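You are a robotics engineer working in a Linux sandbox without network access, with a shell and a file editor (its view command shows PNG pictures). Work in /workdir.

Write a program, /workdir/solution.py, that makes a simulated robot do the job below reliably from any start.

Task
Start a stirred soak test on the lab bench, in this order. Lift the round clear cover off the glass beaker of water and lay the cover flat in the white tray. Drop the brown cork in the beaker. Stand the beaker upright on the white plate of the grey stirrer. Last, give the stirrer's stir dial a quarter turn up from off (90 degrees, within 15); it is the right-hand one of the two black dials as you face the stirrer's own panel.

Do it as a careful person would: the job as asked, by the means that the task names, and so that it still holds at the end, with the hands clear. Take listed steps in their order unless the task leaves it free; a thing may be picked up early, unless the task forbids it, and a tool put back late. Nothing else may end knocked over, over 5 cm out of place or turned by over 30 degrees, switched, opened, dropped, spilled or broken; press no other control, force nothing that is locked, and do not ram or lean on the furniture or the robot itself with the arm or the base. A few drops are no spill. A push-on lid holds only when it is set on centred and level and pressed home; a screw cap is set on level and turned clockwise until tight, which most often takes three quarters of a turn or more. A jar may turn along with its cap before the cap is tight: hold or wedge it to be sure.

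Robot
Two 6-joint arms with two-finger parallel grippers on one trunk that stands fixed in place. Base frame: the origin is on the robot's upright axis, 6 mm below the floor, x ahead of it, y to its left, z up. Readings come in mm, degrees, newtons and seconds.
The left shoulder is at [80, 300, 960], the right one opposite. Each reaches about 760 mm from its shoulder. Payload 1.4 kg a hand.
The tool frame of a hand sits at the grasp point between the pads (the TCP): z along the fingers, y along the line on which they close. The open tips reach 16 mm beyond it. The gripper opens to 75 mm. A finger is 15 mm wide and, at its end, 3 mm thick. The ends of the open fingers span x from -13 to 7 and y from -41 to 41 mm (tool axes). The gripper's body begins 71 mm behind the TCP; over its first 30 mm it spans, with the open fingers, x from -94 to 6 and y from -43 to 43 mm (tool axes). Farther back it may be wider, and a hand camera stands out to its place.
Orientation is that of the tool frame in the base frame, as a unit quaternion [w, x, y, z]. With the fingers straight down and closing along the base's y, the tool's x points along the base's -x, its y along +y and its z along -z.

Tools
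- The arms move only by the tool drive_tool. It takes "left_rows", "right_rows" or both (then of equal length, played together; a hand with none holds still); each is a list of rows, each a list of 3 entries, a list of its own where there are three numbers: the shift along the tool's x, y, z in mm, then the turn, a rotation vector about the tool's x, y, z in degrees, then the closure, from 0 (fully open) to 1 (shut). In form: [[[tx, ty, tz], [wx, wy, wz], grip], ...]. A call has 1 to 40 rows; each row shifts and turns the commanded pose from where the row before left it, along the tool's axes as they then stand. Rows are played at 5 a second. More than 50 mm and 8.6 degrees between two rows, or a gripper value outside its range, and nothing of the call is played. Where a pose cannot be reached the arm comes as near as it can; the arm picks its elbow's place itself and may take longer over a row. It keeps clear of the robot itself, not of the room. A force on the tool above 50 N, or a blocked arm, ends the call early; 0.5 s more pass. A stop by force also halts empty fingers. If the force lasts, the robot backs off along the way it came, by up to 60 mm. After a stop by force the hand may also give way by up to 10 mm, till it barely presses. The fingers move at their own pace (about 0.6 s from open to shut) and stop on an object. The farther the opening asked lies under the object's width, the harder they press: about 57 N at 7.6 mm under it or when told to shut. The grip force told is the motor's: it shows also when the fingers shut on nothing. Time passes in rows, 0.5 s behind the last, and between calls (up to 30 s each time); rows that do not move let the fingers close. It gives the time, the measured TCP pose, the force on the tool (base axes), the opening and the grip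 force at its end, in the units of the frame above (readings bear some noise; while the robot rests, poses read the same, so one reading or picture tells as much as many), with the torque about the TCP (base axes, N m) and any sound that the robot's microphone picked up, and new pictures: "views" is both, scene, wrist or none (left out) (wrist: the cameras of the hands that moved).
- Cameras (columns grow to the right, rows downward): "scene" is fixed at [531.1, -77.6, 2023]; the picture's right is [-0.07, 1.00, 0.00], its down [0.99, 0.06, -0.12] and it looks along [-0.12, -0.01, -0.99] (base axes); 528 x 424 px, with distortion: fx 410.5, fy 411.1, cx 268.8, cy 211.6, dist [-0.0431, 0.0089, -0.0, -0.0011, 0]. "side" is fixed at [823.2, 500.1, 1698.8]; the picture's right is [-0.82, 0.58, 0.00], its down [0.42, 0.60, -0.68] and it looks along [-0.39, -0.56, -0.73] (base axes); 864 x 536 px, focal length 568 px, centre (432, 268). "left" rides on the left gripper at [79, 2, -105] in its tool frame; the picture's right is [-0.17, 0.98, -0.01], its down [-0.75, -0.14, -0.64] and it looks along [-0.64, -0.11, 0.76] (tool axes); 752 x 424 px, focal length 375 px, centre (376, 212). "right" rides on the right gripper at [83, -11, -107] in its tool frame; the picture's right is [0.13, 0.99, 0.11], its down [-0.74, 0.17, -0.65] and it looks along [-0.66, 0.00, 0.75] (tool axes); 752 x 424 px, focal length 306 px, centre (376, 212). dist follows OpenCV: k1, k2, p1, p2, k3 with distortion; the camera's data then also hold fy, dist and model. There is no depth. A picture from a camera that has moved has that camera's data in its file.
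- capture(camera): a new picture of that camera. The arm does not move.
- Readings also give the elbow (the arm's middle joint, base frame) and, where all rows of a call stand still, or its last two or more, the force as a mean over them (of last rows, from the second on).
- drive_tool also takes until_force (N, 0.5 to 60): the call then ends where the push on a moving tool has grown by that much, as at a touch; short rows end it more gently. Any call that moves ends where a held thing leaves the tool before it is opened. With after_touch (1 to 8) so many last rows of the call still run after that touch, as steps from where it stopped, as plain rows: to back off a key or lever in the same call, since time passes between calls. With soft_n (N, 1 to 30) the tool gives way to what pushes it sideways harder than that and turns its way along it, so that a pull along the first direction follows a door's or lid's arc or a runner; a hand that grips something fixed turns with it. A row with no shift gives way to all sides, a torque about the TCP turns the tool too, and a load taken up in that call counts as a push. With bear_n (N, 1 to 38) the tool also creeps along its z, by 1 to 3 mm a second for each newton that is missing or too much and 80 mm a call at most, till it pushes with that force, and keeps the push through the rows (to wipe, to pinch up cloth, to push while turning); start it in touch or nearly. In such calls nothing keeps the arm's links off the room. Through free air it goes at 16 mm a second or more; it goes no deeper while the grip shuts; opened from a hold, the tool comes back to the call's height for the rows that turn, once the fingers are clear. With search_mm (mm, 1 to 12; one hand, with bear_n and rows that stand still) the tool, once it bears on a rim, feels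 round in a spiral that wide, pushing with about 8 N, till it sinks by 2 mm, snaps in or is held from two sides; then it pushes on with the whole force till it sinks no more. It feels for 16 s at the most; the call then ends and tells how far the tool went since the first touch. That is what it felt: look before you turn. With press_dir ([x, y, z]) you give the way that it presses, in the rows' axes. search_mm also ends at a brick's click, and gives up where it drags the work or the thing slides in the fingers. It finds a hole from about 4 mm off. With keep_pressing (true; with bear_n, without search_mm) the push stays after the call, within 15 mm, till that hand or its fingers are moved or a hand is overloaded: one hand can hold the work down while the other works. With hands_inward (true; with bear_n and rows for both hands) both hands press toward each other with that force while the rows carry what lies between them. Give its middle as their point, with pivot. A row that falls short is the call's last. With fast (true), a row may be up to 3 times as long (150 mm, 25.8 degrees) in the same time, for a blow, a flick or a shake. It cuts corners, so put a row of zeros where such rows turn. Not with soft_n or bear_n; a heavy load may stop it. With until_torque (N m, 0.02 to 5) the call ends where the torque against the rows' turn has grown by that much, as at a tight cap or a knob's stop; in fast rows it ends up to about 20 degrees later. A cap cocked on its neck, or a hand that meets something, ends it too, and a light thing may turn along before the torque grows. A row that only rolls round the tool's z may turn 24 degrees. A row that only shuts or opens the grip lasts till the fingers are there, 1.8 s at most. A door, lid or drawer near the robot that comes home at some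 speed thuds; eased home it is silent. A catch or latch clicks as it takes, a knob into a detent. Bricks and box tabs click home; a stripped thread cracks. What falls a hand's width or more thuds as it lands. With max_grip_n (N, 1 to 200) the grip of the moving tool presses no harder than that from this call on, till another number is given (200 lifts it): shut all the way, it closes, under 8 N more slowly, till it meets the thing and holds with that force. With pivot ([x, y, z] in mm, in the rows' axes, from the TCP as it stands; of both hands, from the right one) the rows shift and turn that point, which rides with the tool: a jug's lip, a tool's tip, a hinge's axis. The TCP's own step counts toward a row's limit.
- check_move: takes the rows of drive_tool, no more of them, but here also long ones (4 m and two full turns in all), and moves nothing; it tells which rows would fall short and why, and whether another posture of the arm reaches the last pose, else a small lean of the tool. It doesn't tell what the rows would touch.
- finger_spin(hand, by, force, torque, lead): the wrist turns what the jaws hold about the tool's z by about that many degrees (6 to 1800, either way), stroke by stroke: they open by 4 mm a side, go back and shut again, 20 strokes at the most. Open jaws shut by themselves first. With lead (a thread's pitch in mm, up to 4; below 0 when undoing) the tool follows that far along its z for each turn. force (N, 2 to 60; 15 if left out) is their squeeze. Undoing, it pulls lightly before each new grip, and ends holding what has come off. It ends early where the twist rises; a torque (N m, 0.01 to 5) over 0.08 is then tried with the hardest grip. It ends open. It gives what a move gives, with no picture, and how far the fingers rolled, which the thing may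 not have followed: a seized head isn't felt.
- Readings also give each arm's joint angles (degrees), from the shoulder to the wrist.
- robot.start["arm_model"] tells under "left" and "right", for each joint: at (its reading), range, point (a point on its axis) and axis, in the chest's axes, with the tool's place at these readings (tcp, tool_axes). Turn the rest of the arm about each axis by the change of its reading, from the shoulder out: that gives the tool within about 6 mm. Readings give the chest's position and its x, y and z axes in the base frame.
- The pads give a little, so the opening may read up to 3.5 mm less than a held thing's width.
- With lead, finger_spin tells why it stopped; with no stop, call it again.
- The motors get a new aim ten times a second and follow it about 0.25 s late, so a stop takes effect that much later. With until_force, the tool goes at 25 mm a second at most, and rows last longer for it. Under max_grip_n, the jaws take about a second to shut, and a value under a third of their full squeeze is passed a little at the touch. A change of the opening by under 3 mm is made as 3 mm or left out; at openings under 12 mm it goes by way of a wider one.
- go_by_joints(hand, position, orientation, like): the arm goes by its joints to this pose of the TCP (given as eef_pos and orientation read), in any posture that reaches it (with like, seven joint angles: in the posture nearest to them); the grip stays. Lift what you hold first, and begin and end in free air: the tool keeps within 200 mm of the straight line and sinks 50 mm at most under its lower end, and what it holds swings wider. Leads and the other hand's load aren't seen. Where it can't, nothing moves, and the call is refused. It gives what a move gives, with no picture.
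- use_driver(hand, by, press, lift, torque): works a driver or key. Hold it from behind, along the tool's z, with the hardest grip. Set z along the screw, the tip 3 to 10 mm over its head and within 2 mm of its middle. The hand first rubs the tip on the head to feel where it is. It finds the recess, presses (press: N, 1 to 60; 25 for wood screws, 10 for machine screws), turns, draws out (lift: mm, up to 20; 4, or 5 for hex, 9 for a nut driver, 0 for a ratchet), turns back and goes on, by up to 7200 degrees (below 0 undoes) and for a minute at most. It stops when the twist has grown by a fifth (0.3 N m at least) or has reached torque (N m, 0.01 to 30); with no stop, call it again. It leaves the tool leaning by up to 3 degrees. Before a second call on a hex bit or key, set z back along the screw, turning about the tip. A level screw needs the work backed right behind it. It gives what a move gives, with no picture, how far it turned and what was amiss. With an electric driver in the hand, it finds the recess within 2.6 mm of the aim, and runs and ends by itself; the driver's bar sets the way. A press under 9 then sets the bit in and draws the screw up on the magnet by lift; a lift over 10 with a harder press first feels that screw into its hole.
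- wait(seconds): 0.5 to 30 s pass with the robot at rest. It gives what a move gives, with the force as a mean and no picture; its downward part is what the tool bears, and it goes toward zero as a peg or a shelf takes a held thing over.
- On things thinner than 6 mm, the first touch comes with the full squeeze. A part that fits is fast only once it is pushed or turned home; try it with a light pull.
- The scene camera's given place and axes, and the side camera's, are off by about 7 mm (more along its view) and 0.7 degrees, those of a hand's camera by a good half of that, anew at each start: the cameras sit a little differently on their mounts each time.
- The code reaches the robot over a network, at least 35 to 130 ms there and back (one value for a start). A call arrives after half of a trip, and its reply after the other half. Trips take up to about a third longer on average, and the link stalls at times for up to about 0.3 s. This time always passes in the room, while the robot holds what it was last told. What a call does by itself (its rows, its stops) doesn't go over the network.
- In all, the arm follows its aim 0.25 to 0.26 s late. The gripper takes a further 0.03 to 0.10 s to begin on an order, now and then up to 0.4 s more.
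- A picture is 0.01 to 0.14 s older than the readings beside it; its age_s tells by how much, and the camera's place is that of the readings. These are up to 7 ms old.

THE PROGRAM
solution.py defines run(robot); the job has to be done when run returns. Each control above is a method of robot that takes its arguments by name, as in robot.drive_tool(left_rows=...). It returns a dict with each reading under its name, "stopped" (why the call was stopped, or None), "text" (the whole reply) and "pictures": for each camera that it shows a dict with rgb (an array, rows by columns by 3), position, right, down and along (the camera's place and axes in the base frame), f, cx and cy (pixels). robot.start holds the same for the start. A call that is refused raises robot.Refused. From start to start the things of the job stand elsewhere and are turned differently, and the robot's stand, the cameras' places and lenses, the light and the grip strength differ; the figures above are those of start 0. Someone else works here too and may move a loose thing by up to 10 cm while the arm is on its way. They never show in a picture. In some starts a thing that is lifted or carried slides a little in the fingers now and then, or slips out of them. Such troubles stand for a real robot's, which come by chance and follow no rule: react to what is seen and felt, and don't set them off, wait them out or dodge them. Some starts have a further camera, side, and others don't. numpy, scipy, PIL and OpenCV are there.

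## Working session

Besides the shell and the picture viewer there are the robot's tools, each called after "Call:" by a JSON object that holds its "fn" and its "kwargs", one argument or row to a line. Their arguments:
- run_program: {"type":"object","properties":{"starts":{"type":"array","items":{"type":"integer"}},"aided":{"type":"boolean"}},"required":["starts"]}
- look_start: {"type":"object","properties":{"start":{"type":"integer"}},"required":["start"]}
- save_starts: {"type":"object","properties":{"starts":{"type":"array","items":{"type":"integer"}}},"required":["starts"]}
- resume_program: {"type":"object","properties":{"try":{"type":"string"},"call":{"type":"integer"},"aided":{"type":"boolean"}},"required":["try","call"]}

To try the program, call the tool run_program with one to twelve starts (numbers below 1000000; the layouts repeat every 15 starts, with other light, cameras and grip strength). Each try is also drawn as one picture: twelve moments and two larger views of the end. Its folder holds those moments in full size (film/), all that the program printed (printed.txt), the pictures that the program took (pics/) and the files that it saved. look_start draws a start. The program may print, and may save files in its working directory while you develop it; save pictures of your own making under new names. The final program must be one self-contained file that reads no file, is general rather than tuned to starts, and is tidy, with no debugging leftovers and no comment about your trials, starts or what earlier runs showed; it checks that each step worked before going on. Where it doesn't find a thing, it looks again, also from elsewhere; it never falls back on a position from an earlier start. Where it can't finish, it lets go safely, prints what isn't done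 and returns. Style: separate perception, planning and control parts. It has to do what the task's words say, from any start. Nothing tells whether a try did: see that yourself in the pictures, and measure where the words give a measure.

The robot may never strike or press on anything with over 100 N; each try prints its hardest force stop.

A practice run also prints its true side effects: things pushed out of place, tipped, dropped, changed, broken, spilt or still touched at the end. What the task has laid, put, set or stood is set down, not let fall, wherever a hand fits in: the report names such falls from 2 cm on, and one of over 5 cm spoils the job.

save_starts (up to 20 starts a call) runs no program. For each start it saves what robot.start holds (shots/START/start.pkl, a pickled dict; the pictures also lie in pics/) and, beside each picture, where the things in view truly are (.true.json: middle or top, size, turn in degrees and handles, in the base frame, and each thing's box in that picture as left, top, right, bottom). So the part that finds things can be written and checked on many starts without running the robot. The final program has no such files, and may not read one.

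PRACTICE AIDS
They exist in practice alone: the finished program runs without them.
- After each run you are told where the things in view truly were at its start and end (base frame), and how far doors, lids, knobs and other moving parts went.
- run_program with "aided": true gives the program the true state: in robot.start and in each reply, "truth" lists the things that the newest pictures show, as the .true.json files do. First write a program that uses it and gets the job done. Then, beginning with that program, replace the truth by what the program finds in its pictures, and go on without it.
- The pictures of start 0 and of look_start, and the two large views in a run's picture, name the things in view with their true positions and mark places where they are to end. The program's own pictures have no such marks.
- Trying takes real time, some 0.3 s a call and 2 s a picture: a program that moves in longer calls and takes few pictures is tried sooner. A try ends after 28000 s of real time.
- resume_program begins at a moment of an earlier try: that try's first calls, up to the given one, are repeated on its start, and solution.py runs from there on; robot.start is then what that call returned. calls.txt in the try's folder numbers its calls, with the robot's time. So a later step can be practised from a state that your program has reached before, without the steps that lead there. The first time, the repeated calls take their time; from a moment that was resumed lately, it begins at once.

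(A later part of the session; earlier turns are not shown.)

```bash
cd /workdir && cat src/d_find.py
```

```text
# ======================================================================================================
# Perception: finding things anew, and keeping track of them
# ======================================================================================================

class TopView(Edges):
    """A view redrawn from straight above, true to scale at one height. region tells which places are of interest."""

    CORNER, EXTENT, CELL = np.array([-100.0, -1000.0]), (460, 800), 2.5

    def __init__(self, view, height, region=lambda places: True):
        rows, columns = np.indices(self.EXTENT[::-1])
        self.places = np.dstack([self.place(np.dstack([columns, rows])), np.full(rows.shape, height)])
        camera = view.camera(view.world.belief)
        self.pixels = view.picture.project(camera, self.places)
        super().__init__(sample(view.picture.rgb, self.pixels))
        self.free = sample(view.free, self.pixels, cv2.BORDER_CONSTANT) * (camera.local(self.places)[..., 2] > 50)
        self.free *= region(self.places)
        if "edge" in view.world.belief:
            self.free *= view.world.pose("edge").local(self.places)[..., 0] > 0

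    @classmethod
    def place(cls, cells):
        return cls.CORNER + cls.CELL * np.asarray(cells)

    @classmethod
    def cells(cls, places):
        return (places[..., :2] - cls.CORNER) / cls.CELL

    def ring_scores(self, ring, tone):
        """How well a convex ring fits round each place of the half-size view, for each quarter of the ring."""
        layers = self.edge_map(tone[0], tone[1] != 0, 3)
        corners = np.vstack([ring, ring[:1]])[:, :2] / (2 * self.CELL)
        lengths = np.r_[0, np.cumsum(np.linalg.norm(np.diff(corners, axis=0), axis=1))]
        marks = (np.arange(32) + 0.5) * lengths[-1] / 32
        spots = np.column_stack([np.interp(marks, lengths, column) for column in corners.T])
        normals = np.diff(corners, axis=0)[np.searchsorted(lengths, marks) - 1] @ [[0, 1], [-1, 0]] * (tone[1] or 1)
        scores = np.zeros((4, *layers.shape[1:]), np.uint16)
        for index, (spot, normal) in enumerate(zip(np.rint(spots).astype(int), normals)):
            layer = layers[round(bearing(normal) * len(layers) / 360) % len(layers)]
            scores[index // 8] += np.roll(layer, -spot[::-1], (0, 1))
        return scores.astype(np.float32)

    def sweep(self, patterns, count):
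        """The best places for patterns, each a label and some (ring, tone) pairs, as (place, label)."""
        best = np.zeros((self.EXTENT[1] // 2, self.EXTENT[0] // 2), np.float32)
        choice = np.zeros(best.shape, int)
        for index, (_, rings) in enumerate(patterns):
            quarters = sum(self.ring_scores(ring, tone) for ring, tone in rings) / len(rings)
            score = (quarters.mean(0) + 0.5 * quarters.min(0)) * self.free[::2, ::2]
            choice[score > best] = index
            best = np.maximum(best, score)
        found = []
        while len(found) < count and best.max() > 0:
            column, row = cv2.minMaxLoc(best)[3]
            found.append((self.place([2 * column + 0.5, 2 * row + 0.5]), patterns[choice[row, column]][0]))
            cv2.circle(best, (column, row), 4, 0, -1)
        return found


def turned(ring, yaw):
    return ring @ spin(UP * yaw).T


def guess_stirrer(world, view, region):
    """The stirrer may be under each pale square, facing either way."""
    height, eye = BENCH_HEIGHT + PLATE_HEIGHT, view.camera(world.belief).p
    patterns = [((yaw, seeming), [(turned(oblong(PLATE_WIDTH, PLATE_WIDTH), yaw) * seeming, PALE)])
                for yaw in range(-90, 0, 5) for seeming in np.geomspace(0.78, 1.3, 11)]
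    for place, (yaw, seeming) in TopView(view, height, region).sweep(patterns, 3):
        nearer = eye[2] / (eye[2] + (seeming - 1) * height)  # a larger stirrer stands on a higher bench
        for quarter in (0, 90):
            yield {"room": [0.0, seeming * nearer], "stirrer": [*(eye[:2] + nearer * (place - eye[:2])), yaw + quarter]}


def guess_edge(world, view, region):
    """The bench's front edge is the first long straight line before the stirrer."""
    top, stirrer = TopView(view, world.level(), region), world.pose("stirrer")
    layers = top.edge_map("light", False, 2)
    gaps, spans = np.arange(160.0, 450.0, 2.5), np.arange(-450.0, 450.0, 10.0)
    yaws = bearing(stirrer.R[:, 0]) + np.arange(-35, 35, 0.5)
    scores = np.zeros((len(yaws), len(gaps)))
    for row, yaw in enumerate(yaws):
        cells = top.cells(stirrer.p - gaps[:, None, None] * heading(yaw) + spans[:, None] * heading(yaw + 90))
        seen = sample(top.free, cells, cv2.BORDER_CONSTANT)
        layer = layers[round(yaw * len(layers) / 360) % len(layers)]
        scores[row] = np.sum(sample(layer, cells / 2 - 0.25) * seen, 1) / (seen.sum(1) + 15)
    row = np.argmax(scores.max(1))
    gap = gaps[np.argmax(scores[row] > 0.65 * scores.max())] + 2
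    yield {"edge": [*(stirrer.p - gap * heading(yaws[row]))[:2], yaws[row]]}


def guess_tray(world, view, region):
    """The tray may be where an oblong rim has a shaded wall inside it, and a floor nearly as white as the plate."""
    height = TRAY_HEIGHT * world.scale()
    sizes = [world.belief["tray"][3:5]] if "tray" in world.belief else [
        (length, width) for length in range(140, 205, 10) for width in range(110, min(length, 160), 10)]
    patterns = [((yaw, length, width), [(turned(ring, yaw), tone) for ring, tone in tray_rim(length, width)[:2]])
                for yaw in range(0, 180, 6) for length, width in sizes]
    top = TopView(view, world.level() + height, region)
    plate = view.picture.project(view.camera(world.belief), world.pose("stirrer")(circle(50, PLATE_HEIGHT)))
    if view.source not in HANDS and view.frames(plate).all():
        light = view.picture.channels["light"]
        top.free *= cv2.blur(sample(light, top.pixels), (25, 25)) > 0.82 * np.median(sample(light, plate[None]))
    for place, shape in top.sweep(patterns, 4):
        yield {"tray": [*place, *shape, height]}


def guess_round(world, view, region, name, height, radius, tones):
    """A round thing may be where a level circle shows at this height over its holder."""
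    scale = world.scale(name)
    top = TopView(view, world.level(world.holder[name]) + height * scale, region)
    for tone in tones:
        for place, _ in top.sweep([(None, [(circle(radius * scale * share), tone)]) for share in (0.96, 1.0, 1.04)], 3):
            yield {name: [*place, 0, 0, 0, 0]}


def guess_beaker(world, view, region):
    if "cover" in world.stack("beaker"):
        yield from guess_round(world, view, region, "beaker", BEAKER_HEIGHT, COVER_RADIUS, (YELLOW, PLAIN))
    else:
        yield from guess_round(world, view, region, "beaker", BEAKER_HEIGHT, BEAKER_RADIUS, (PLAIN,))
    yield from guess_round(world, view, region, "beaker", WATER_LEVEL, WATER_RADIUS, (BLUE, PLAIN))


def guess_cover(world, view, region):
    return guess_round(world, view, region, "cover", COVER_THICKNESS, COVER_RADIUS, (YELLOW, PLAIN))


def guess_cork(world, view, region):
    """The cork may lie where a brown oblong shows, or stand on its end under a brown circle."""
    radius, length = CORK_RADIUS * world.scale("cork"), CORK_LENGTH * world.scale("cork")
    lying = [(yaw, [(turned(oblong(length + 2, 2 * radius + 2), yaw), BROWN)]) for yaw in range(0, 180, 15)]
    standing = [(0, [(circle(radius + 1), BROWN)])]
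    for patterns, height, middle, tilt in ((lying, radius, radius, 90), (standing, length, length / 2, 0)):
        top = TopView(view, world.level(world.holder["cork"]) + height, region)
        top.free *= top.brown
        for place, yaw in top.sweep(patterns, 3):
            yield {"cork": [*place, middle, 0, 0, yaw], "cork tilt": [tilt]}


GUESSES = {"stirrer": guess_stirrer, "edge": guess_edge, "tray": guess_tray,
           "beaker": guess_beaker, "cover": guess_cover, "cork": guess_cork}


def clutter_map(world, view):
    """For each cell of a top view: how far off the nearest unknown thing on the bench is."""
    top = TopView(view, world.level())
    known = np.any([view.silhouette(world.solids(name), 7) for name in world.things() if name != "edge"], 0)
    open_bench = (top.free > sample(known.astype(np.uint8), top.pixels)) & (world.pose("edge").local(top.places)[..., 0] > 12)
    light, yellow = (np.linalg.norm(top.slopes[channel], axis=2) for channel in ("light", "yellow"))
    marked = cv2.blur((((light > 3) | (yellow > 2.5)) & open_bench).astype(np.float32), (7, 7)) > 0.25
    marked &= cv2.blur(marked.astype(np.float32), (25, 25)) > 0.2
    return cv2.distanceTransform((~marked).astype(np.uint8), cv2.DIST_L2, 3) * top.CELL


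# A sighting's rating is the share of the thing's outline that lies on edges.
Sighting = namedtuple("Sighting", "rating belief")
PLAIN_SIGHT, CLEAR, SURE, LIKELY, FAINT = 0.7, 0.55, 0.45, 0.35, 0.25
STRAY = 160.0  # how far from its last place a thing is first looked for


def sighting(view, name, belief, guess):
    belief, outline = fit(view, view.world.stack(name), belief, guess)
    return Sighting(outline.support() * view.world.possible(name, belief), belief)


def best(sightings):
    return max(sightings, key=lambda seen: seen.rating, default=Sighting(0.0, None))


def nearby(view, name):
    """A thing fitted where it is believed to be, unless it shows better close by: the farther off, the more so."""
    world, belief, held = view.world, view.world.belief, view.world.holder[name] in HANDS
    stayed = sighting(view, name, belief, belief)
    if stayed.rating > PLAIN_SIGHT or not (held or view.sees(belief, name, 0.3)):
        return stayed
    anywhere, *guesses = (belief.shifted().loosen(name, world.freedom(name, distance)) for distance in (60, 6, 20))
    if held:
        down = -world.seat(world.holder[name]).R[2]
        guesses += [belief.shifted(belief.slots[name][:3], slide * down).loosen(name, world.freedom(name, 4))
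                    for slide in (8, 16, 24, 32)]
    moved = best(sighting(view, name, anywhere, guess) for guess in guesses)
    margin = np.interp(norm(world.pose(name, moved.belief).p - world.pose(name).p), [4, 8], [0.1, 0.17])
    return moved if moved.rating > max(stayed.rating + margin, LIKELY) else stayed


def scan(view, name, near):
    """Sightings of a thing on its holder, near a place or, if there is none, all over a view."""
    world = view.world

    def region(places):
        close = near is None or np.linalg.norm((places - near)[..., :2], axis=-1) < STRAY
        return close & (name not in World.LOOSE or world.bears(world.holder[name], places))

    for values in GUESSES[name](world, view, region):
        guess, belief = world.belief.shifted(), world.belief.shifted()
        for group, numbers in values.items():
            guess.set(group, numbers, SPREADS[group][0])
            belief.set(group, numbers, SPREADS[group][1])
        yield sighting(view, name, belief, guess)


def borne_out(views, name, origin, seen):
    """A sighting from one view, fitted to and rated by all other views that should show it."""
    belief, ratings = seen.belief, [seen.rating]
    for view in views:
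        if view is not origin and view.sees(belief, name):
            again = sighting(view, name, belief, belief)
            ratings.append(again.rating)
            if again.rating > FAINT:
                belief = again.belief
    return Sighting(sum(ratings) / (len(ratings) + 0.25), belief)


def hunt(views, name, near):
    """Of a thing's sightings in any of the views, the one that they bear out best together."""
    leads = {}
    for view, seen in sorted(((view, seen) for view in views for seen in scan(view, name, near)), key=lambda lead: -lead[1].rating):
        if seen.rating > FAINT and (name == "edge" or view.sees(seen.belief, name)):
            leads.setdefault((view, *np.rint(view.world.pose(name, seen.belief).p[:2] / 15)), (view, seen))
    return best(borne_out(views, name, *lead) for lead in list(leads.values())[:8])


def brown_in_beaker(view):
    """How much brown shows in the beaker's lower half, as a share of the cork's side view."""
    world, camera = view.world, view.camera(view.world.belief)
    beaker, scale = world.pose("beaker"), world.scale("beaker")
    lower_half = Solid(circle(WATER_RADIUS), circle(WATER_RADIUS, BEAKER_HEIGHT / 2)).placed(beaker, scale)
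    area = np.sum(view.picture.brown[view.silhouette([lower_half])]) * (camera.local(beaker.p)[2] / view.picture.focal[0]) ** 2
    return area / (2 * CORK_RADIUS * CORK_LENGTH * scale ** 2)


def cork_is_afloat(views):
    """Whether the cork shows in the beaker from two sides, if it is seen from as many: from one, it might lie behind."""
    shown = [brown_in_beaker(view) > 0.2 for view in views if view.sees(view.world.belief, "beaker")]
    return any(shown) and sum(shown) >= min(len(shown), 2)


class Eyes:
    """Takes pictures and keeps the world's belief in step with them."""

    def __init__(self, robot, world):
        self.robot, self.world = robot, world
        self.fixed = [camera for camera in ("scene", "side") if camera in robot.start["pictures"]]

    def accept(self, seen, least):
        if seen.rating >= least:
            self.world.belief = seen.belief
        return seen.rating >= least

    def view(self, source):
        """A new picture, lined up by the hand's own fingers and by the stirrer."""
        world = self.world
        view = View(world, source, self.robot.capture(camera=source)["pictures"][source])
        for name in [source] * (source in HANDS and not world.load(source)) + ["stirrer"] * ("stirrer" in world.holder):
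            self.accept(sighting(view, name, world.belief, world.belief), SURE)
        return view

    def follow(self, view, name):
        """Keep track of a thing in a view; the fixed cameras help if it is faint or has moved. Tells whether it was seen."""
        world, place, seen = self.world, self.world.pose(name).p, nearby(view, name)
        if world.holder[name] in HANDS or (seen.rating > CLEAR and norm(world.pose(name, seen.belief).p - place) < 8):
            return self.accept(seen, FAINT)
        views = [view] + [self.view(camera) for camera in self.fixed if camera != view.source]
        stayed = borne_out(views, name, view, sighting(view, name, world.belief, world.belief))
        moved = best([borne_out(views, name, view, nearby(view, name)), hunt(views, name, place)])
        return self.accept(moved, max(stayed.rating + 0.1, LIKELY)) or self.accept(stayed, FAINT)

    def find(self, views, name, holders=("bench",), near=None, least=SURE):
        """Look in some views for a thing on any of these holders. Tells whether it was found."""
        world, before, found = self.world, dict(self.world.holder), {}
        for holder in holders:
            world.holder[name] = holder
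            found[holder] = hunt(views, name, near)
        world.holder[name] = max(found, key=lambda holder: found[holder].rating)
        if self.accept(found[world.holder[name]], least):
            return True
        world.holder = before
        return False

    def read_dial(self, view):
        """Fit the stir dial's bar and pointer at any angle. Tells whether they were seen."""
        guesses = [self.world.belief.shifted().set("dial", [angle], 10.0) for angle in range(0, 181, 20)]
        return self.accept(best(sighting(view, "dial", guess, guess) for guess in guesses), FAINT)
```

```bash
cd /workdir && cat src/f_control.py
```

```text
# ======================================================================================================
# Control: moving soft, sticky arms to true poses
# ======================================================================================================

class Arm:
    """Drives one arm. Friction makes each joint trail its aim, so the aim is set that far ahead."""

    SLACK = np.array([0.5, 1.2, 0.7, 0.75, 0.75, 0.7])  # how far an aim moves at least before its joint turns back
    BRISK, GENTLE = (45, 8), (10, 3)  # the tool's longest stride and swing in one row

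    def __init__(self, robot, world, hand):
        self.robot, self.world, self.hand, self.kinematics = robot, world, hand, world.kinematics[hand]
        self.aim, self.sense, self.closure = world.angles[hand], np.zeros(6), 0.0
        self.rising, self.falling = self.SLACK / 2, -self.SLACK / 2
        self.unladen, self.taken_at = None, None

    @property
    def tool(self):
        return self.world.tool(self.hand)

    @property
    def opening(self):
        return self.world.opening[self.hand]

    @property
    def parked(self):
        return norm(self.world.angles[self.hand] - HOME) < 5

    def drive(self, aims):
        """Send the motors through aims, gently if the hand holds the open beaker, and let them come to rest."""
        pace = self.GENTLE if self.world.load(self.hand) == "beaker" else self.BRISK
        poses = [self.kinematics.forward(aim) for aim in [self.aim, *sweep(self.kinematics, [self.aim, *aims], *pace), aims[-1]]]
        steps = [a.inverse() @ b for a, b in zip(poses, poses[1:])]
        rows = [[step.p.tolist(), spin_of(step.R).tolist(), self.closure] for step in steps]
        for first in range(0, len(rows), 40):
            reply = self.robot.drive_tool(**{f"{self.hand}_rows": rows[first:first + 40]})
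            self.world.read(reply)
            if reply["stopped"] or "out of reach" in reply["text"]:
                self.aim = self.world.angles[self.hand]
                raise Setback(f"the {self.hand} arm stopped short ({reply['stopped'] or 'out of reach'})")
        self.aim = aims[-1]

    def follow(self, postures):
        """Go through postures, and learn how far the joints trail there."""
        start = self.world.angles[self.hand]
        aims, last, sense = [self.aim], start, np.zeros(6)
        for angles in postures:
            moving = np.abs(angles - last) > 0.02
            last, sense = np.where(moving, angles, last), np.where(moving, np.sign(angles - last), sense)
            aims.append(np.where(moving, angles + np.where(sense > 0, self.rising, self.falling), aims[-1]))
        self.drive(aims[1:])
        end = self.world.angles[self.hand]
        trail, kept = np.clip(self.aim - end, -6, 6), np.exp(-norm(end - start) / 10)
        slack = kept * (self.rising - self.falling) + (1 - kept) * self.SLACK
        far = np.abs(end - start) > np.where(sense == self.sense, 1, 3)
        self.sense = np.where(sense == 0, self.sense, sense)
        self.rising = np.where(sense > 0, trail, np.where(far, trail + slack, self.rising))
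        self.falling = np.where(sense < 0, trail, np.where(far, trail - slack, self.falling))

    def travel(self, pose):
        goal = self.world.motor_angles(self.hand, pose)
        if goal is None:
            raise Setback(f"the {self.hand} arm can't reach its goal")
        self.follow(route(self.world, self.hand, goal))

    def slide(self, *poses, stride=10.0):
        self.follow(line(self.world, self.hand, poses, stride))

    def settle(self, pose, tolerance):
        """Come to a nearby pose within a tolerance along each tool axis. The light wrist joints take up small misses."""
        wrist = np.eye(6)[3:5]
        for _ in range(10):
            miss, angles = self.tool.local(pose.p) / tolerance, self.world.angles[self.hand]
            if np.abs(miss).max() < 1:
                return
            rates = np.transpose([self.tool.local(self.world.tool(self.hand, angles + joint).p) / tolerance for joint in wrist])
            trim = np.linalg.lstsq(rates, miss, rcond=None)[0]
            if norm(trim) < 1.0 and np.abs(miss - rates @ trim).max() < 0.8:
                self.follow([angles + trim @ wrist])
            else:
                self.slide(pose, stride=5.0)
        if np.abs(self.tool.local(pose.p) / tolerance).max() > 3:
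            raise Setback(f"the {self.hand} hand didn't get to its place")

    def creep(self, pose, tolerance):
        """Advance along the fingers to a pose in ever shorter moves."""
        for remaining in (12, 4):
            if self.tool.local(pose.p)[2] > remaining + 3:
                self.slide(pose.advanced(-remaining), stride=5.0)
        self.settle(pose, tolerance)

    def grip(self, opening):
        self.closure = float(np.clip(1 - opening / FULL_OPENING, 0, 1))
        self.drive([self.aim] * 3)

    def take(self, name, least_opening):
        """Shut the fingers on a thing."""
        before, self.unladen = self.opening, (self.rising, self.falling)
        self.grip(0)
        if self.opening < least_opening:
            self.grip(before)
            raise Setback(f"the fingers missed the {name}")
        self.world.take(name, self.hand)
        self.taken_at = self.tool

    def unload(self, pose):
        """Sink to a pose at which the load is borne from below, and stop holding up its weight."""
        self.rising, self.falling = self.unladen
        trail = (self.rising + self.falling) / 2
        self.drive(sweep(self.kinematics, [self.aim, line(self.world, self.hand, [pose + -6 * UP], 50)[-1] + trail], 3, 1))
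        self.drive([self.world.angles[self.hand] + trail])

    def rise(self):
        """From the starting posture, straight up and in toward the shoulder, then home."""
        if self.parked:
            return
        tool, base = self.tool, self.kinematics.base
        self.slide(Pose(base * FLAT + 230 * unit(FLAT * (tool.p - base)) + max(tool.p[2], base[2] + 80) * UP, tool.R), stride=25)
        angles = self.world.angles[self.hand]
        self.follow(sweep(self.kinematics, [angles, np.r_[angles[0], HOME[1:]], HOME]))
        self.zero()

    def zero(self):
        """Rows only ever shift the aim, and a stop leaves it uncertain, so give it outright."""
        pose, like = self.kinematics.forward(self.aim), np.zeros(7)
        like[self.kinematics.used] = self.aim
        orientation = np.roll(Rotation.from_matrix(pose.R).as_quat(), 1)
        self.world.read(self.robot.go_by_joints(hand=self.hand, position=pose.p.tolist(), orientation=orientation.tolist(),
                                                like=like.tolist()))

    def back_off(self):
        if self.tool.p[2] < self.world.level() + TRAVEL_HEIGHT - 30 and not self.parked:
            with suppress(Setback):
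                self.slide(*plan_retreat(self.world, self.hand).poses)

    def park(self):
        if not self.parked:
            self.follow(route(self.world, self.hand, HOME))
            self.zero()
```

```bash
cd /workdir && cat src/c_world.py
```

```text
# ======================================================================================================
# Perception: the things' shapes, and what is known of where they are
# ======================================================================================================

DARK, PALE, PLAIN = ("light", -1), ("light", 1), ("light", 0)
YELLOW, BLUE, BROWN = ("yellow", 1), ("yellow", -1), ("red", 1)

# Nominal sizes. Each thing's true scale is measured in the pictures.
BENCH_HEIGHT, PLATE_HEIGHT, PLATE_WIDTH = 880.0, 100.0, 175.0
BEAKER_RADIUS, BEAKER_HEIGHT, WATER_RADIUS, WATER_LEVEL = 35.0, 95.0, 32.8, 19.5
COVER_RADIUS, COVER_THICKNESS = 45.0, 4.6
CORK_RADIUS, CORK_LENGTH = 11.8, 44.0
TRAY_FLOOR, TRAY_RIM, TRAY_HEIGHT = 4.0, 7.5, 29.5
KNOB_DEPTH, BAR_DEPTH, BAR_WIDTH = 12.6, 24.6, 7.6
BEVEL = 0.5  # rounded edges show this far inside a thing's size

# The stirrer's frame lies on the bench under the plate's middle, x away from the panel.
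# A dial's frame has z out of the panel and x toward the off mark.
HOUSING_SIDE = np.array([[-150.7, 99, 9.3], [-138.9, 99, 86.0], [118.3, 99, 84.5], [118.3, 99, 9.3]])
HOUSING = Solid(HOUSING_SIDE, HOUSING_SIDE * [1, -1, 1])
PLATE = Solid(oblong(PLATE_WIDTH - 1, PLATE_WIDTH - 1, 93.3), oblong(PLATE_WIDTH + 1, PLATE_WIDTH + 1, 98.7), PALE)
STIR_SEAT, HEAT_SEAT = (Pose([-147.9, side, 48.0], spin(LEFT * -81.4)) for side in (-45.2, 45.2))
KNOB = Solid(circle(16.7, 0, 24), circle(15.8, KNOB_DEPTH, 24), DARK)
BAR = Solid(oblong(30.7, BAR_WIDTH, KNOB_DEPTH), oblong(30.7, BAR_WIDTH, BAR_DEPTH), DARK, "last sides")
POINTER = Solid(oblong(10.4, 2.8, BAR_DEPTH) + 10.1 * AHEAD, oblong(10.4, 2.8, BAR_DEPTH + 0.2) + 10.1 * AHEAD, PALE)
BENCH = Solid(oblong(1000, 4000, -900) + 500 * AHEAD, oblong(1000, 4000) + 500 * AHEAD, shown="")
BENCH_EDGE = [Solid(*[[[0, y, 0], [3000, y, 0], [3000, y, -1]] for y in (start, start + 50)], shown="sides", clear=True)
              for start in range(-400, 400, 50)]
COVER = [Solid(circle(COVER_RADIUS - BEVEL, 0.2), circle(COVER_RADIUS - BEVEL, COVER_THICKNESS - 0.2), tone)
         for tone in (YELLOW, PLAIN)]
GLASS = Solid(circle(BEAKER_RADIUS - BEVEL, 1), circle(BEAKER_RADIUS - 0.2, BEAKER_HEIGHT - 1), shown="first sides rim")
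CORK = Solid(circle(CORK_RADIUS, BEVEL - CORK_LENGTH / 2, 24), circle(CORK_RADIUS, CORK_LENGTH / 2 - BEVEL, 24), BROWN)

# Sections of a finger in the tool frame: z, the x of its two flanks, and the y of its pad and its back when shut.
FINGER_SECTIONS = [(14.0, 7.0, -5.8, 0.1, 2.8), (-12.5, 7.0, -28.2, 0.8, 7.4), (-44.0, 7.0, -50.3, 1.6, 20.4),
                   (-52.0, 7.0, -70.0, 3.0, 24.0), (-68.0, 7.0, -85.0, 3.0, 24.0)]
GRIPPER_BODY = Solid(oblong(100, 86, -58) - 44 * AHEAD, oblong(100, 86, -101) - 44 * AHEAD, shown="")
FULL_OPENING, TIP_REACH = 75.0, 16.0
SHOULDER_BOARD = Solid(oblong(255, 870, 835) + 68 * AHEAD, oblong(255, 870, 885) + 68 * AHEAD)


def read_pose(reply, hand):
    return Pose(reply[f"{hand}_eef_pos"], Rotation.from_quat(np.roll(reply[f"{hand}_orientation"], -1)).as_matrix())


def sheet(ring, tone):
    """A flat patch whose whole border shows."""
    return Solid(ring - 0.1 * UP, ring, tone, "first last", clear=True)


def tray_rim(length, width):
    """The edges of the pale rim round a tray's opening, as (ring, tone). A glaring bench may be paler still."""
    outer = oblong(length + 2 * TRAY_RIM, width + 2 * TRAY_RIM, 0, 14)
    return [(oblong(length, width, 0, 7), DARK), (outer, PALE), (outer, PLAIN)]


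def gripper_solids(opening):
    solids = [GRIPPER_BODY]
    for side in (1, -1):
        rings = [np.array([[x, side * (opening / 2 + y), z] for x, y in ((near, pad), (near, back), (far, back), (far, pad))])
                 for z, near, far, pad, back in FINGER_SECTIONS]
        solids += [Solid(a, b, DARK, shown) for a, b, shown in zip(rings, rings[1:], ("first sides", "sides", "", ""))]
    return solids


# For the groups of the belief: how far off a guess from a picture may be, and how little is known without one.
SPREADS = {"room": ([0, 0.015], [15, 0.08]),
           "stirrer": ([5, 5, 2.5], [99, 99, 30]),
           "edge": ([2, 2, 0.5], [99, 99, 30]),
           "tray": ([10, 10, 3, 20, 20, 0], [99, 99, 30, 20, 20, 2]),
           "beaker": ([5, 5, 0, 0, 0, 0], [99, 99, 0, 0, 0, 0]),
           "cover": ([5, 5, 0, 0, 0, 0], [99, 99, 0, 0, 0, 0]),
           "cork": ([5, 5, 0, 0, 0, 12], [99, 99, 0.4, 0, 0, 40]),
           "cork tilt": (0, 0)}


class World:
    """The things' places and sizes and the errors of the cameras and arms, as one belief.

    A loose thing has a pose on its holder: the bench, the plate, the tray, the beaker's rim or a hand.
    In a hand, its numbers tell how it has slid since it was taken.
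    Methods that take a belief answer for that one instead of the present one.
    """

    LOOSE = ("beaker", "cover", "cork")
    PLAY = [0.7] * 3 + [0.15] * 3  # the error of the tool's pose that is each posture's own

    def __init__(self, start):
        self.kinematics = {hand: Kinematics(start["arm_model"][hand], np.array(start["chest position"])) for hand in HANDS}
        self.mounts = {hand: read_pose(start, hand).inverse() @ Picture(start["pictures"][hand]).pose for hand in HANDS}
        self.angles, self.opening, self.holder, self.taken, self.clutter = {}, {}, {}, {}, None
        self.belief = Belief()
        self.belief.set("room", [0.0, 1.0], SPREADS["room"][1])
        self.belief.set("dial", [0.0], 0.0)
        self.belief.set("cork tilt", [0.0], 0.0)
        self.belief.set("sizes", [1.0, 1.0, 1.0, WATER_LEVEL], [0.012, 0.012, 0.025, 1.5])
        for camera in ("scene", "side"):
            self.belief.set(camera, np.zeros(6), [4, 4, 10, 0.5, 0.5, 0.5])
        for hand in HANDS:
            self.belief.set(f"{hand} mount", np.zeros(6), [2, 2, 5, 0.3, 0.3, 0.3])
            self.belief.set(f"{hand} joints", np.zeros(6), [0.55, 0.25, 0.35, 2.2, 1.3, 2.2])
            self.belief.set(f"{hand} base", np.zeros(3), [9, 5, 3])
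            self.belief.set(f"{hand} play", np.zeros(6), self.PLAY)
        self.read(start)

    def read(self, reply):
        """Take in the robot's readings. The tool's pose gives the joint angles more finely than they are told."""
        for hand in HANDS:
            angles = self.kinematics[hand].inverse(read_pose(reply, hand))
            if angles is None:
                angles = np.array(reply[f"{hand}_joint angles"])[self.kinematics[hand].used]
            self.belief.fade(f"{hand} play", np.exp(-norm(angles - self.angles.get(hand, angles)) / 40), self.PLAY)
            self.angles[hand], self.opening[hand] = angles, reply[f"{hand}_opening"]

    def things(self):
        return [name for name, holder in self.holder.items() if holder != "beaker" or holder in self.holder]

    def stack(self, name):
        """A thing and the cover on it."""
        return [name] + ["cover"] * (name == self.holder.get("cover") == "beaker")

    def groups(self, name):
        """The groups of the belief that a thing's or a hand's place depends on."""
        if name in HANDS:
            return [f"{name} joints", f"{name} base", f"{name} play"]
        if name in self.LOOSE:
            holder = self.holder[name]
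            return [name, "sizes", "room"] + (self.groups(holder) if holder in HANDS + self.LOOSE else [])
        return ["room", "stirrer", "dial"] if name in ("stirrer", "dial") else ["room", name]

    def scale(self, name="stirrer", belief=None):
        belief = belief or self.belief
        return belief["room"][1] * (belief["sizes"][self.LOOSE.index(name)] if name in self.LOOSE else 1.0)

    def seat(self, holder, belief=None):
        """The frame that the things on a holder are placed in."""
        belief = belief or self.belief
        if holder in HANDS:
            return self.tool(holder, belief=belief)
        if holder == "beaker":
            return self.pose(holder, belief).advanced(BEAKER_HEIGHT * self.scale(holder, belief))
        floor, scale = belief["room"]
        return Pose(UP * (floor + scale * (BENCH_HEIGHT + {"bench": 0.0, "tray": TRAY_FLOOR, "plate": PLATE_HEIGHT}[holder])))

    def level(self, holder="bench"):
        return self.seat(holder).p[2]

    def pose(self, name, belief=None):
        belief = belief or self.belief
        seat, values = self.seat(self.holder[name], belief), belief[name]
        if self.holder[name] in HANDS:
            return seat.nudged(values) @ self.taken[name]
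        if name == "cork":
            return seat.nudged(values) @ Pose(R=spin(LEFT * belief["cork tilt"]))
        return seat.nudged(values if name in self.LOOSE else [values[0], values[1], 0, 0, 0, values[2]])

    def dial(self):
        """The stir dial's frame, turned as the dial is."""
        return self.pose("stirrer") @ Pose(STIR_SEAT.p * self.scale(), STIR_SEAT.R @ spin(-UP * self.belief["dial"]))

    def middle(self, holder):
        """The middle of the plate or of the tray's floor."""
        return self.pose("stirrer" if holder == "plate" else holder).p * FLAT + self.level(holder) * UP

    def load(self, hand):
        """The thing that a hand holds, if any."""
        return next((name for name, holder in self.holder.items() if holder == hand), None)

    def hold(self, hand):
        """The pose of a hand's load in the tool frame."""
        return self.tool(hand).inverse() @ self.pose(self.load(hand)) if self.load(hand) else Pose()

    def lens(self, hand):
        """The pose of a hand's camera in the tool frame."""
        return self.mounts[hand].nudged(self.belief[f"{hand} mount"])

    def tool(self, hand, angles=None, belief=None):
        """Where the tool truly is when the motors read these angles."""
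        belief = belief or self.belief
        angles = self.angles[hand] if angles is None else angles
        pose = self.kinematics[hand].forward(angles + belief[f"{hand} joints"]) + belief[f"{hand} base"]
        return pose.nudged(belief[f"{hand} play"])

    def motor_angles(self, hand, pose):
        """The readings at which the tool is truly at a pose; None if it is too far."""
        play = Pose().nudged(self.belief[f"{hand} play"])
        angles = self.kinematics[hand].inverse(pose @ play.inverse() + -self.belief[f"{hand} base"])
        return None if angles is None else angles - self.belief[f"{hand} joints"]

    def put(self, name, holder, place, spread):
        """Note that a loose thing now rests on a holder, at or under a place."""
        self.holder[name] = holder
        self.belief.set(name, [*self.seat(holder).local(place)[:2], 0, 0, 0, 0], [spread, spread, 0, 0, 0, 0])

    def take(self, name, hand):
        """Note that a hand has shut on a thing, which settles a little between the pads."""
        self.taken[name] = self.tool(hand).inverse() @ self.pose(name)
        self.holder[name] = hand
        self.belief.set(name, np.zeros(6), self.freedom(name, 2.0))

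    def freedom(self, name, distance):
        """The spreads with which a thing may have shifted on its holder by about this distance."""
        if self.holder[name] in HANDS:
            return {"beaker": [distance, 1, distance, 2, min(distance, 15), 2], "cover": [2, 1, 2, 2, 2, 2],
                    "cork": [distance, 2, distance, 15, 15, 8]}[name]
        turning = 2.0 * distance * (name == "cork")
        return {"stirrer": [distance, distance, distance / 3],
                "tray": [distance, distance, distance / 2, 0, 0, 0]}.get(name, [distance, distance, 0, 0, 0, turning])

    def bears(self, holder, places):
        """Which places lie over the plate, over the tray or over the bare bench."""
        sizes = {"plate": ("stirrer", PLATE_WIDTH * self.scale())}
        if "tray" in self.holder:
            sizes["tray"] = "tray", self.belief["tray"][3:5]
        over = {key: np.all(np.abs(self.pose(name).local(places)[..., :2]) < size / 2, -1) for key, (name, size) in sizes.items()}
        return over[holder] if holder in over else ~np.any(list(over.values()), 0)

    def possible(self, name, belief):
        """Whether a thing can be where a belief has it: between the pads of its hand, or over what it rests on."""
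        holder = self.holder.get(name)
        if holder in HANDS:
            pads = self.seat(holder, belief)(np.linspace(-10, TIP_REACH, 4)[:, None] * UP)
            return self.solids(name, belief)[0].distance(pads).min() < 12
        return name not in self.LOOSE or self.bears(holder, self.pose(name, belief).p)

    def solids(self, name, belief=None):
        belief = belief or self.belief
        pose, scale = self.pose("stirrer" if name == "dial" else name, belief), self.scale(name, belief)
        if name in ("stirrer", "dial"):
            parts = [part.placed(STIR_SEAT @ Pose(R=spin(-UP * belief["dial"]))) for part in (BAR, POINTER)]
            if name == "stirrer":
                parts = [HOUSING, PLATE, *(part.placed(HEAT_SEAT) for part in (KNOB, BAR, POINTER)), KNOB.placed(STIR_SEAT), *parts]
        elif name == "beaker":
            parts = [GLASS, sheet(circle(WATER_RADIUS, belief["sizes"][3]), BLUE)]
        elif name == "tray":
            (length, width, height), scale = belief[name][3:], 1.0
            parts = [sheet(ring + height * UP, tone) for ring, tone in tray_rim(length, width)]
            parts.append(Solid(*(oblong(length + TRAY_RIM, width + TRAY_RIM, z, 10) for z in (0, height - 3)), DARK, "first",
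                               clear=self.holder.get("cover") in ("tray", *HANDS)))
        elif name == "edge":
            parts = [BENCH, *BENCH_EDGE]
        else:
            parts = COVER if name == "cover" else [CORK]
        return [part.placed(pose, scale) for part in parts]


class View:
    """One picture, with the robot as it stood when the picture was taken."""

    def __init__(self, world, source, data):
        self.world, self.source, self.picture = world, source, Picture(data)
        self.angles = dict(world.angles)
        self.free = np.ones(self.picture.rgb.shape[:2], np.uint8)
        if source in HANDS:
            self.mount = world.kinematics[source].forward(self.angles[source]).inverse() @ self.picture.pose
            self.gripper = gripper_solids(world.opening[source])
            self.free[self.silhouette(self.solids(world.belief, source), 5)] = 0
        camera = self.camera(world.belief)
        for hand in set(HANDS) - {source}:
            centres, radii = arm_balls(world, hand, self.angles[hand], world.opening[hand])
            for pixel, radius, depth in zip(self.picture.project(camera, centres), radii, camera.local(centres)[:, 2]):
                if depth > 100:
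                    cv2.circle(self.free, pixel.astype(int).tolist(), int((radius + 12) * self.picture.focal[0] / depth), 0, -1)

    @property
    def screens(self):
        """The things that can hide one another."""
        return self.world.things() + [self.source] * (self.source in HANDS)

    def camera(self, belief):
        if self.source in HANDS:
            tool = self.world.tool(self.source, self.angles[self.source], belief)
            return (tool @ self.mount).nudged(belief[f"{self.source} mount"])
        return self.picture.pose.nudged(belief[self.source])

    def groups(self, names):
        own = [f"{self.source} mount", *self.world.groups(self.source)] if self.source in HANDS else [self.source]
        return own + [group for name in names for group in self.world.groups(name)]

    def solids(self, belief, name):
        if name == self.source:
            tool = self.world.tool(name, self.angles[name], belief)
            return [solid.placed(tool) for solid in self.gripper]
        return self.world.solids(name, belief)

    def frames(self, pixels, past_robot=True):
        """Which pixels lie in the picture and, if asked, clear of the robot."""
        column, row = np.clip(pixels, 0, self.picture.size - 1).astype(int).T
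        return np.all((pixels > 3) & (pixels < self.picture.size - 4), 1) & (self.free[row, column] >= past_robot)

    def shows(self, name, pixels):
        """Which pixels of a thing are in view. A cork afloat hides a part of the beaker."""
        column, row = np.clip(pixels, 0, self.picture.size - 1).astype(int).T
        corked = self.picture.brown[row, column] * (name == "beaker" and "cork" not in self.world.holder)
        return self.frames(pixels, name != self.source) & (corked == 0)

    def sees(self, belief, name, share=0.6):
        """Whether this share of a thing lies in the picture, clear of the robot and the stirrer."""
        camera, points = self.camera(belief), self.solids(belief, name)[0].points
        seen = self.frames(self.picture.project(camera, points)) & (camera.local(points)[:, 2] > 10)
        if name != "stirrer":
            seen &= ~self.solids(belief, "stirrer")[0].hides(camera.p, points)
        return seen.mean() > share

    def silhouette(self, solids, margin=0):
        """The pixels that some solids cover, with a margin round them."""
        mask, camera = np.zeros(self.picture.rgb.shape[:2], np.uint8), self.camera(self.world.belief)
        for solid in solids:
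            corners = np.rint(self.picture.project(camera, solid.points)).astype(np.int32)
            cv2.fillConvexPoly(mask, cv2.convexHull(corners), 1)
        return cv2.dilate(mask, np.ones((2 * margin + 1,) * 2, np.uint8)) > 0


def hand_balls(opening):
    """Balls that wrap the fingers and the gripper's body, in the tool frame."""
    sections = np.array(FINGER_SECTIONS)
    sections[0, 0] = TIP_REACH - 1
    shares = np.linspace(0, len(sections) - 1, 9)
    sections = np.column_stack([np.interp(shares, np.arange(len(sections)), column) for column in sections.T])
    points = [[x, side * (opening / 2 + back), z] for z, near, far, _, back in sections
              for x in np.linspace(near, far, 4) for side in (1, -1)]
    points += [[x, y, z] for x in np.linspace(-94, 6, 5) for y in (-43, 0, 43) for z in (-71, -101)]
    return np.array(points), np.ones(len(points))


UPPER_ARM, WRIST_ON = slice(6), slice(12, None)  # among an arm's balls


def arm_balls(world, hand, angles, opening):
    """Centres and radii of balls that wrap an arm, from its shoulder to its hand and that hand's camera."""
    kinematics, tool = world.kinematics[hand], world.tool(hand, angles)
    links = kinematics.links(angles + world.belief[f"{hand} joints"])
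    _, shoulder, elbow, wrist, motor, _ = (link(point) + world.belief[f"{hand} base"]
                                           for link, point in zip(links, kinematics.points))
    centres, radii = hand_balls(opening)
    camera, hub = tool(world.lens(hand).advanced(-12).p), tool(kinematics.wrist)
    neck = hub + 42 * tool.R[:, 2]
    rods = [(shoulder, elbow, 45, 6), (elbow, wrist, 42, 7), (wrist, hub, 42, 3), (hub, motor, 42, 2), (hub, neck, 34, 3),
            (neck, camera, 7, 8), (camera, camera, 15, 1)]
    return (np.vstack([np.linspace(start, end, count) for start, end, _, count in rods] + [tool(centres)]),
            np.concatenate([np.full(count, radius) for _, _, radius, count in rods] + [radii]))
```

View /workdir/runs/032_start162/pics/106_left.png

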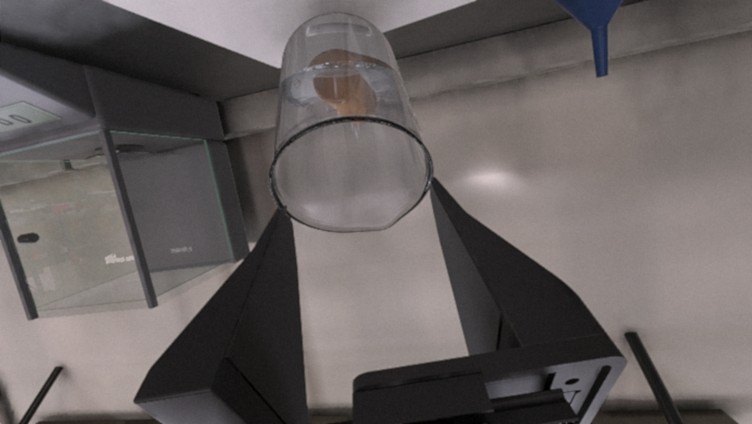

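```bash
cd /workdir && cat probe.sh; cat mk.sh; cat src/z_debug.py; cat dev.py; cat lg.sh
```

```text
#!/bin/bash
# probe.sh FORCE STEP : throw-away solution.py that lifts the held beaker
cat > /workdir/solution.py <<P
import numpy as np
from scipy.spatial.transform import Rotation
def run(robot):
    r=robot.start; h=max(('left','right'),key=lambda h:r[h+'_gripper_force'])
    R=Rotation.from_quat(np.roll(r[h+'_orientation'],-1)).as_matrix(); z=r[h+'_eef_pos'][2]
    r=robot.drive_tool(**{h+'_rows':[[(R[2]*$2).tolist(),[0,0,0],1]]*int(150/$2)},max_grip_n=$1)
    print('F $1 step $2 rose',round(r[h+'_eef_pos'][2]-z),r[h+'_opening'],r[h+'_gripper_force'],r['stopped'],[l for l in r['text'].split('\n') if 'sound' in l or 'heard' in l])
    robot.wait(seconds=2)
P
#!/bin/bash
# ./mk.sh -> dev build, ./mk.sh final -> clean build
cd /workdir; python3 - "$1" <<'P'
import glob,sys
parts=[open(f).read().strip('\n') for f in sorted(glob.glob('src/[a-h]_*.py'))]
if sys.argv[1]!='final': parts.append(open('src/z_debug.py').read().strip('\n'))
if sys.argv[1].endswith('.py'): parts.append(open(sys.argv[1]).read())
src='\n\n\n'.join(parts)+'\n'; compile(src,'solution.py','exec'); open('solution.py','w').write(src); print(len(src.split('\n')),'lines')
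P


# ---------------------------------------------------------------- dev only
import pickle, time, traceback, os
np.set_printoptions(precision=1, suppress=True, linewidth=250)
_out = open('out.txt', 'w'); _S = dict(n=0, calls=0, view=None, looks=[], clock=0, t0=time.time())
def wrapped(angle, period=360.0): return (angle + period / 2) % period - period / 2
def log(*a): _out.write(' '.join(map(str, a)) + '\n'); _out.flush()
def _flush():
    v = _S['view']
    if v is None: return
    w = v.world; _S['view'] = None
    try:
        o = Outline(v, w.belief, w.things() + [v.source] * (v.source in HANDS), spacing=6); im = v.picture.rgb.copy(); off, st = o.offsets(3.0)
        for (x, y), d, k in zip(o.spots, off, st): cv2.circle(im, (int(round(x)), int(round(y))), 1 if v.source in HANDS else 0, (0, 255, 0) if abs(d) < 1.2 and k > .3 else (255, 0, 0), -1)
    except Exception: im = v.picture.rgb
    cv2.imwrite(f"f{_S['n']:02d}.jpg", (im[::-1, ::-1] if v.source in HANDS else im)[..., ::-1])
def _news(truth):
    for t in truth or []:
        if 'centre' in t:
            line = f"{'_'.join(t['name'].split()[-2:])} {[int(x) for x in t['centre']]} {t.get('tilt', t.get('now'))}"; old = _S.get(t['name']); _S[t['name']] = line
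            if old != line and (old or t['name'] in ('sample pot lid', 'lab beaker', 'agglomerate cork', 'weighing tray')): yield line
class _Robot:
    def __init__(s, r): s.r, s.start, s.Refused = r, r.start, r.Refused
    def drive_tool(s, **k):
        _flush(); r = s.r.drive_tool(**k); _S['calls'] += 1; _S['reply'] = r; _S['clock'] = r['clock']
        extra = [l for l in r['text'].split('\n') if not l.startswith(('left_', 'right_', 'chest', 'clock')) and l.strip()]
        if r['stopped'] or any(('sound' in l or 'heard' in l or 'reach' in l) for l in extra) or _S['calls'] == 1: log('   TEXT', r['stopped'], extra)
        return r
    def go_by_joints(s, **k):
        _flush(); q = _S['world'].angles[k['hand']]; r = s.r.go_by_joints(**k); _S['calls'] += 1; log('    zero', k['hand'], np.delete(r[k['hand'] + '_joint angles'], 2) - q, np.delete(k['like'], 2) - q, r['stopped']); return r
    def capture(s, camera):
        _flush(); r = s.r.capture(camera=camera); _S['calls'] += 1; _S['n'] += 1; w = _S['world']
        _S['looks'].append(dict(n=_S['n'], cam=camera, pic=r['pictures'][camera], truth=r.get('truth'), belief=(w.belief.mean.copy(), w.belief.covariance.copy(), dict(w.belief.slots)),
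                                holder=dict(w.holder), taken={k: (v.p, v.R) for k, v in w.taken.items()}, angles=dict(w.angles), opening=dict(w.opening)))
        log(f"  PIC {_S['n']} {camera} call {_S['calls']} t {_S['clock']:.0f}", *_news(r.get('truth')))
        return r
def _wrap(owner, name, after=None, before=None):
    f = owner[name] if isinstance(owner, dict) else getattr(owner, name)
    def g(*a, **k):
        b = before(*a, **k) if before else None
        r = f(*a, **k)
        if after: after(b, r, *a, **k)
        return r
    g.__name__ = name
    owner.__setitem__(name, g) if isinstance(owner, dict) else setattr(owner, name, g)
_R = []
def _seen(b, r, s, view, name, *a, **k):
    w = s.world; msg = ''
    if name in w.holder:
        P = w.pose(name); msg = f"{w.holder[name]} {P.p} tilt {np.degrees(np.arccos(min(1, P.R[2, 2]))):.1f}" + (f" moved {P.p - b}" if b is not None else '') + (f" in tool {w.tool(view.source).local(P.p)}" if getattr(view, 'source', 0) in HANDS else '')
        if name == 'tray': msg += f" {w.belief['tray'][2:]}"
        if name == 'beaker': msg += f" dia {70 * w.scale('beaker'):.1f}"
        if name == 'stirrer': msg += f" dials {w.belief['dial']}"
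    log('     seen', name, np.round(r, 2) if isinstance(r, float) else r, ' '.join(_R), msg); _R.clear()
def _viewed(b, r, s, source):
    _S['view'] = r; log('     anchors', ' '.join(_R), *([s.world.belief[f'{source} {g}'] for g in ('joints', 'base', 'mount', 'play')] if source in HANDS else [])); _R.clear()
def _followed(b, r, s, postures, *a, **k):
    w = s.world; R = _S['reply']; _S.setdefault('moves', []).append(dict(hand=s.hand, aim=s.aim.copy(), q=w.angles[s.hand].copy(), goal=postures[-1], start=b, sense=getattr(s, 'sense', None), n=len(postures), F=R[s.hand + '_force'], T=R[s.hand + '_torque'], load=w.holder.get('beaker') == s.hand))
    log(f"    {s.hand[0]} n{len(postures)} at {s.tool.p} miss {s.tool.p - w.tool(s.hand, postures[-1]).p} F {np.array(R[s.hand + '_force'])}", *([w.angles[s.hand].round()] if len(postures) > 3 else []))
def _chosen(b, r, w, plans, task, *a, **k):
    P = r.poses[0]; z = P.R[:, 2]
    log(f"  PLAN {task} {r.hand} c{r.cost:.0f} y{wrapped(bearing(z) - azimuth(w, r.hand, P.p)):.0f} p{-np.degrees(np.arcsin(z[2])):.0f} r{np.degrees(np.arctan2(P.R[2, 1], -P.R[2, 0])):.0f} {time.time() - b:.1f}s")
_wrap(World, '__init__', lambda b, r, s, st: _S.update(world=s))
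_wrap(globals(), 'sighting', lambda b, r, v, name, *a, **k: _R.append(f'{r.rating:.2f}'))
_wrap(globals(), 'choose', _chosen, lambda *a, **k: time.time())
_wrap(Eyes, 'view', _viewed)
for _n in ('follow', 'find'): _wrap(Eyes, _n, _seen, lambda s, v, name, *a, **k: s.world.pose(name).p if name in s.world.holder else None)
_wrap(Eyes, 'read_dial', lambda b, r, s, v: (log('     dial', r, ' '.join(_R), s.world.belief['dial']), _R.clear()))
_wrap(globals(), 'brown_in_beaker', lambda b, r, v: log(f'     afloat {v.source} {r:.2f}'))
_wrap(globals(), 'borne_out', lambda b, r, vs, name, o, seen: (log(f'       lead {o.source} {o.world.pose(name, r.belief).p} {seen.rating:.2f}', *_R, f'-> {r.rating:.2f}'), _R.clear()), lambda *a: _R.clear())
_wrap(Arm, 'follow', _followed, lambda s, *a, **k: s.world.angles[s.hand].copy())
_wrap(Arm, 'grip', lambda b, r, s, o, *a, **k: log(f"    {s.hand[0]} GRIP {o:.1f} -> {s.opening} {_S['reply'][s.hand + '_gripper_force']} shift {s.tool.p - b} F {_S['reply'][s.hand + '_force']}"), lambda s, *a, **k: s.tool.p)
_wrap(Arm, 'unload', lambda b, r, s, pose: log(f'    unload {b - pose.p} -> {s.tool.p - pose.p}', _S['reply'][s.hand + '_force']), lambda s, *a: s.tool.p)
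_wrap(Setback, '__init__', lambda b, r, s, *a: log('  SETBACK', *a))
for _n in ('survey', 'uncover', 'add_cork', 'move_beaker', 'turn_dial', 'regroup'): _wrap(Job, _n, None, lambda s, _n=_n: log('STEP', _n, f"call {_S['calls']} real {time.time() - _S['t0']:.0f}"))
_run = run
def run(robot):
    try: _run(_Robot(robot))
    except Exception: log(traceback.format_exc()); print('EXC', traceback.format_exc().split('\n')[-2])
    _flush(); log('END', f"calls {_S['calls']} real {time.time() - _S['t0']:.0f} clock {_S['clock']}")
    pickle.dump(dict(start=robot.start, looks=_S['looks'], moves=_S.get('moves')), open('looks.pkl', 'wb'))
import pickle,sys,time,glob,os
os.environ['OMP_NUM_THREADS']='1'; os.environ['OPENBLAS_NUM_THREADS']='1'
for f in sorted(glob.glob('/workdir/src/[a-h]_*.py')): exec(compile(open(f).read(),f,'exec'))
from tr import *
from vw import mosaic
cv2.setNumThreads(0)
np.set_printoptions(precision=2,suppress=True,linewidth=200)
def draw(v,o,k=1):
    im=cv2.resize(v.picture.rgb,None,fx=k,fy=k,interpolation=cv2.INTER_CUBIC); off,st=o.offsets(3.0)
    for (x,y),d,w in zip(o.spots,off,st): cv2.circle(im,(int(round((x+.5)*k-.5)),int(round((y+.5)*k-.5))),1 if k>1 or v.source in HANDS else 0,(0,255,0) if abs(d)<1.2 and w>.3 else (255,0,0),-1)
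    return np.ascontiguousarray(im[::-1,::-1]) if v.source in HANDS else im
def wrapped(angle, period=360.0): return (angle + period / 2) % period - period / 2
def quat(q): return Rotation.from_quat([q[1], q[2], q[3], q[0]]).as_matrix()
def start_world(s):
    d=pickle.load(open(f'/workdir/shots/{s}/start.pkl','rb'))
    return d,World(d)
def saved_world(s):
    d,w=start_world(s); m,c,sl,w.holder=pickle.load(open(f'/workdir/shots/{s}/world.pkl','rb')); w.belief=Belief(m,c,sl); w.belief.set('dial',[0.],0.); w.belief.set('cork tilt',[90.],0.)
    w.clutter=clutter_map(w,View(w,'scene',d['pictures']['scene'])); w.angles={h:HOME for h in HANDS}
    return w
def why(w,f,*a):
    """closest-to-feasible candidates of a planning call"""
    def ch(world,plans,task,opening=None,ignored=()):
        R=[]
        for p in plans:
            qs=[posture(w,p.hand,x) for x in p.poses]
            if any(q is None for q in qs): continue
            worst=(99,)
                c,r=arm_balls(w,p.hand,q,opening)
                for n,sd in hulls(w):
                    if n in ignored or w.holder.get(n)==p.hand: continue
                    for j in [0]:
                        g=sd.distance(c)-r; i=g.argmin(); worst=min(worst,(round(g[i],1),n,j,'pose',k,w.tool(p.hand,q).local(c[i]).round().tolist()))
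            z=p.poses[0].R[:,2]; R.append((worst,p.hand,round(p.cost),round(wrapped(bearing(z)-azimuth(w,p.hand,p.poses[0].p))),round(-np.degrees(np.arcsin(z[2]))),qs[0].round().tolist()))
        print(task,len(R),'of',len(plans),'reachable')
        for r in sorted(R,reverse=True)[:3]: print('   ',r)
    g=f.__globals__; old=g['choose']; g['choose']=ch; f(w,*a); g['choose']=old
def replay(run,n):
    """world and view as they were at picture n of a run"""
    D=run if isinstance(run,dict) else pickle.load(open(f'/workdir/runs/{run}/looks.pkl','rb')); L=D['looks'][n-1]; w=World(D['start'])
    w.belief=Belief(*L['belief']); w.holder,w.angles,w.opening=L['holder'],L['angles'],L['opening']
    if 'cork tilt' not in w.belief: w.belief.set('cork tilt',[90.],0.)
    w.taken={k:Pose(*v) for k,v in L.get('taken',{}).items()}
    class R:
        start=D['start']
        def capture(s,camera): return dict(pictures={camera:L['pic']})
    E=Eyes(R(),w); return w,E,E.view(L['cam']),{t['name']:t for t in L['truth'] or []}
#!/bin/bash
# lg.sh RUN FROM TO  : log between steps, compact
sed -n "/STEP $2/,/STEP ${3:-zzz}/p" runs/$1/out.txt | grep -v '^  File\|^    [a-z_~^ ]*[~^]\|^Traceback' | sed -E 's/(anchors( [0-9.]+)*) \[.*/\1/; s/ +/ /g; s/ F \[.*//; s/\[ /[/g; s/agglomerate_//; s/sample_//' | cut -c1-${W:-130}
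```

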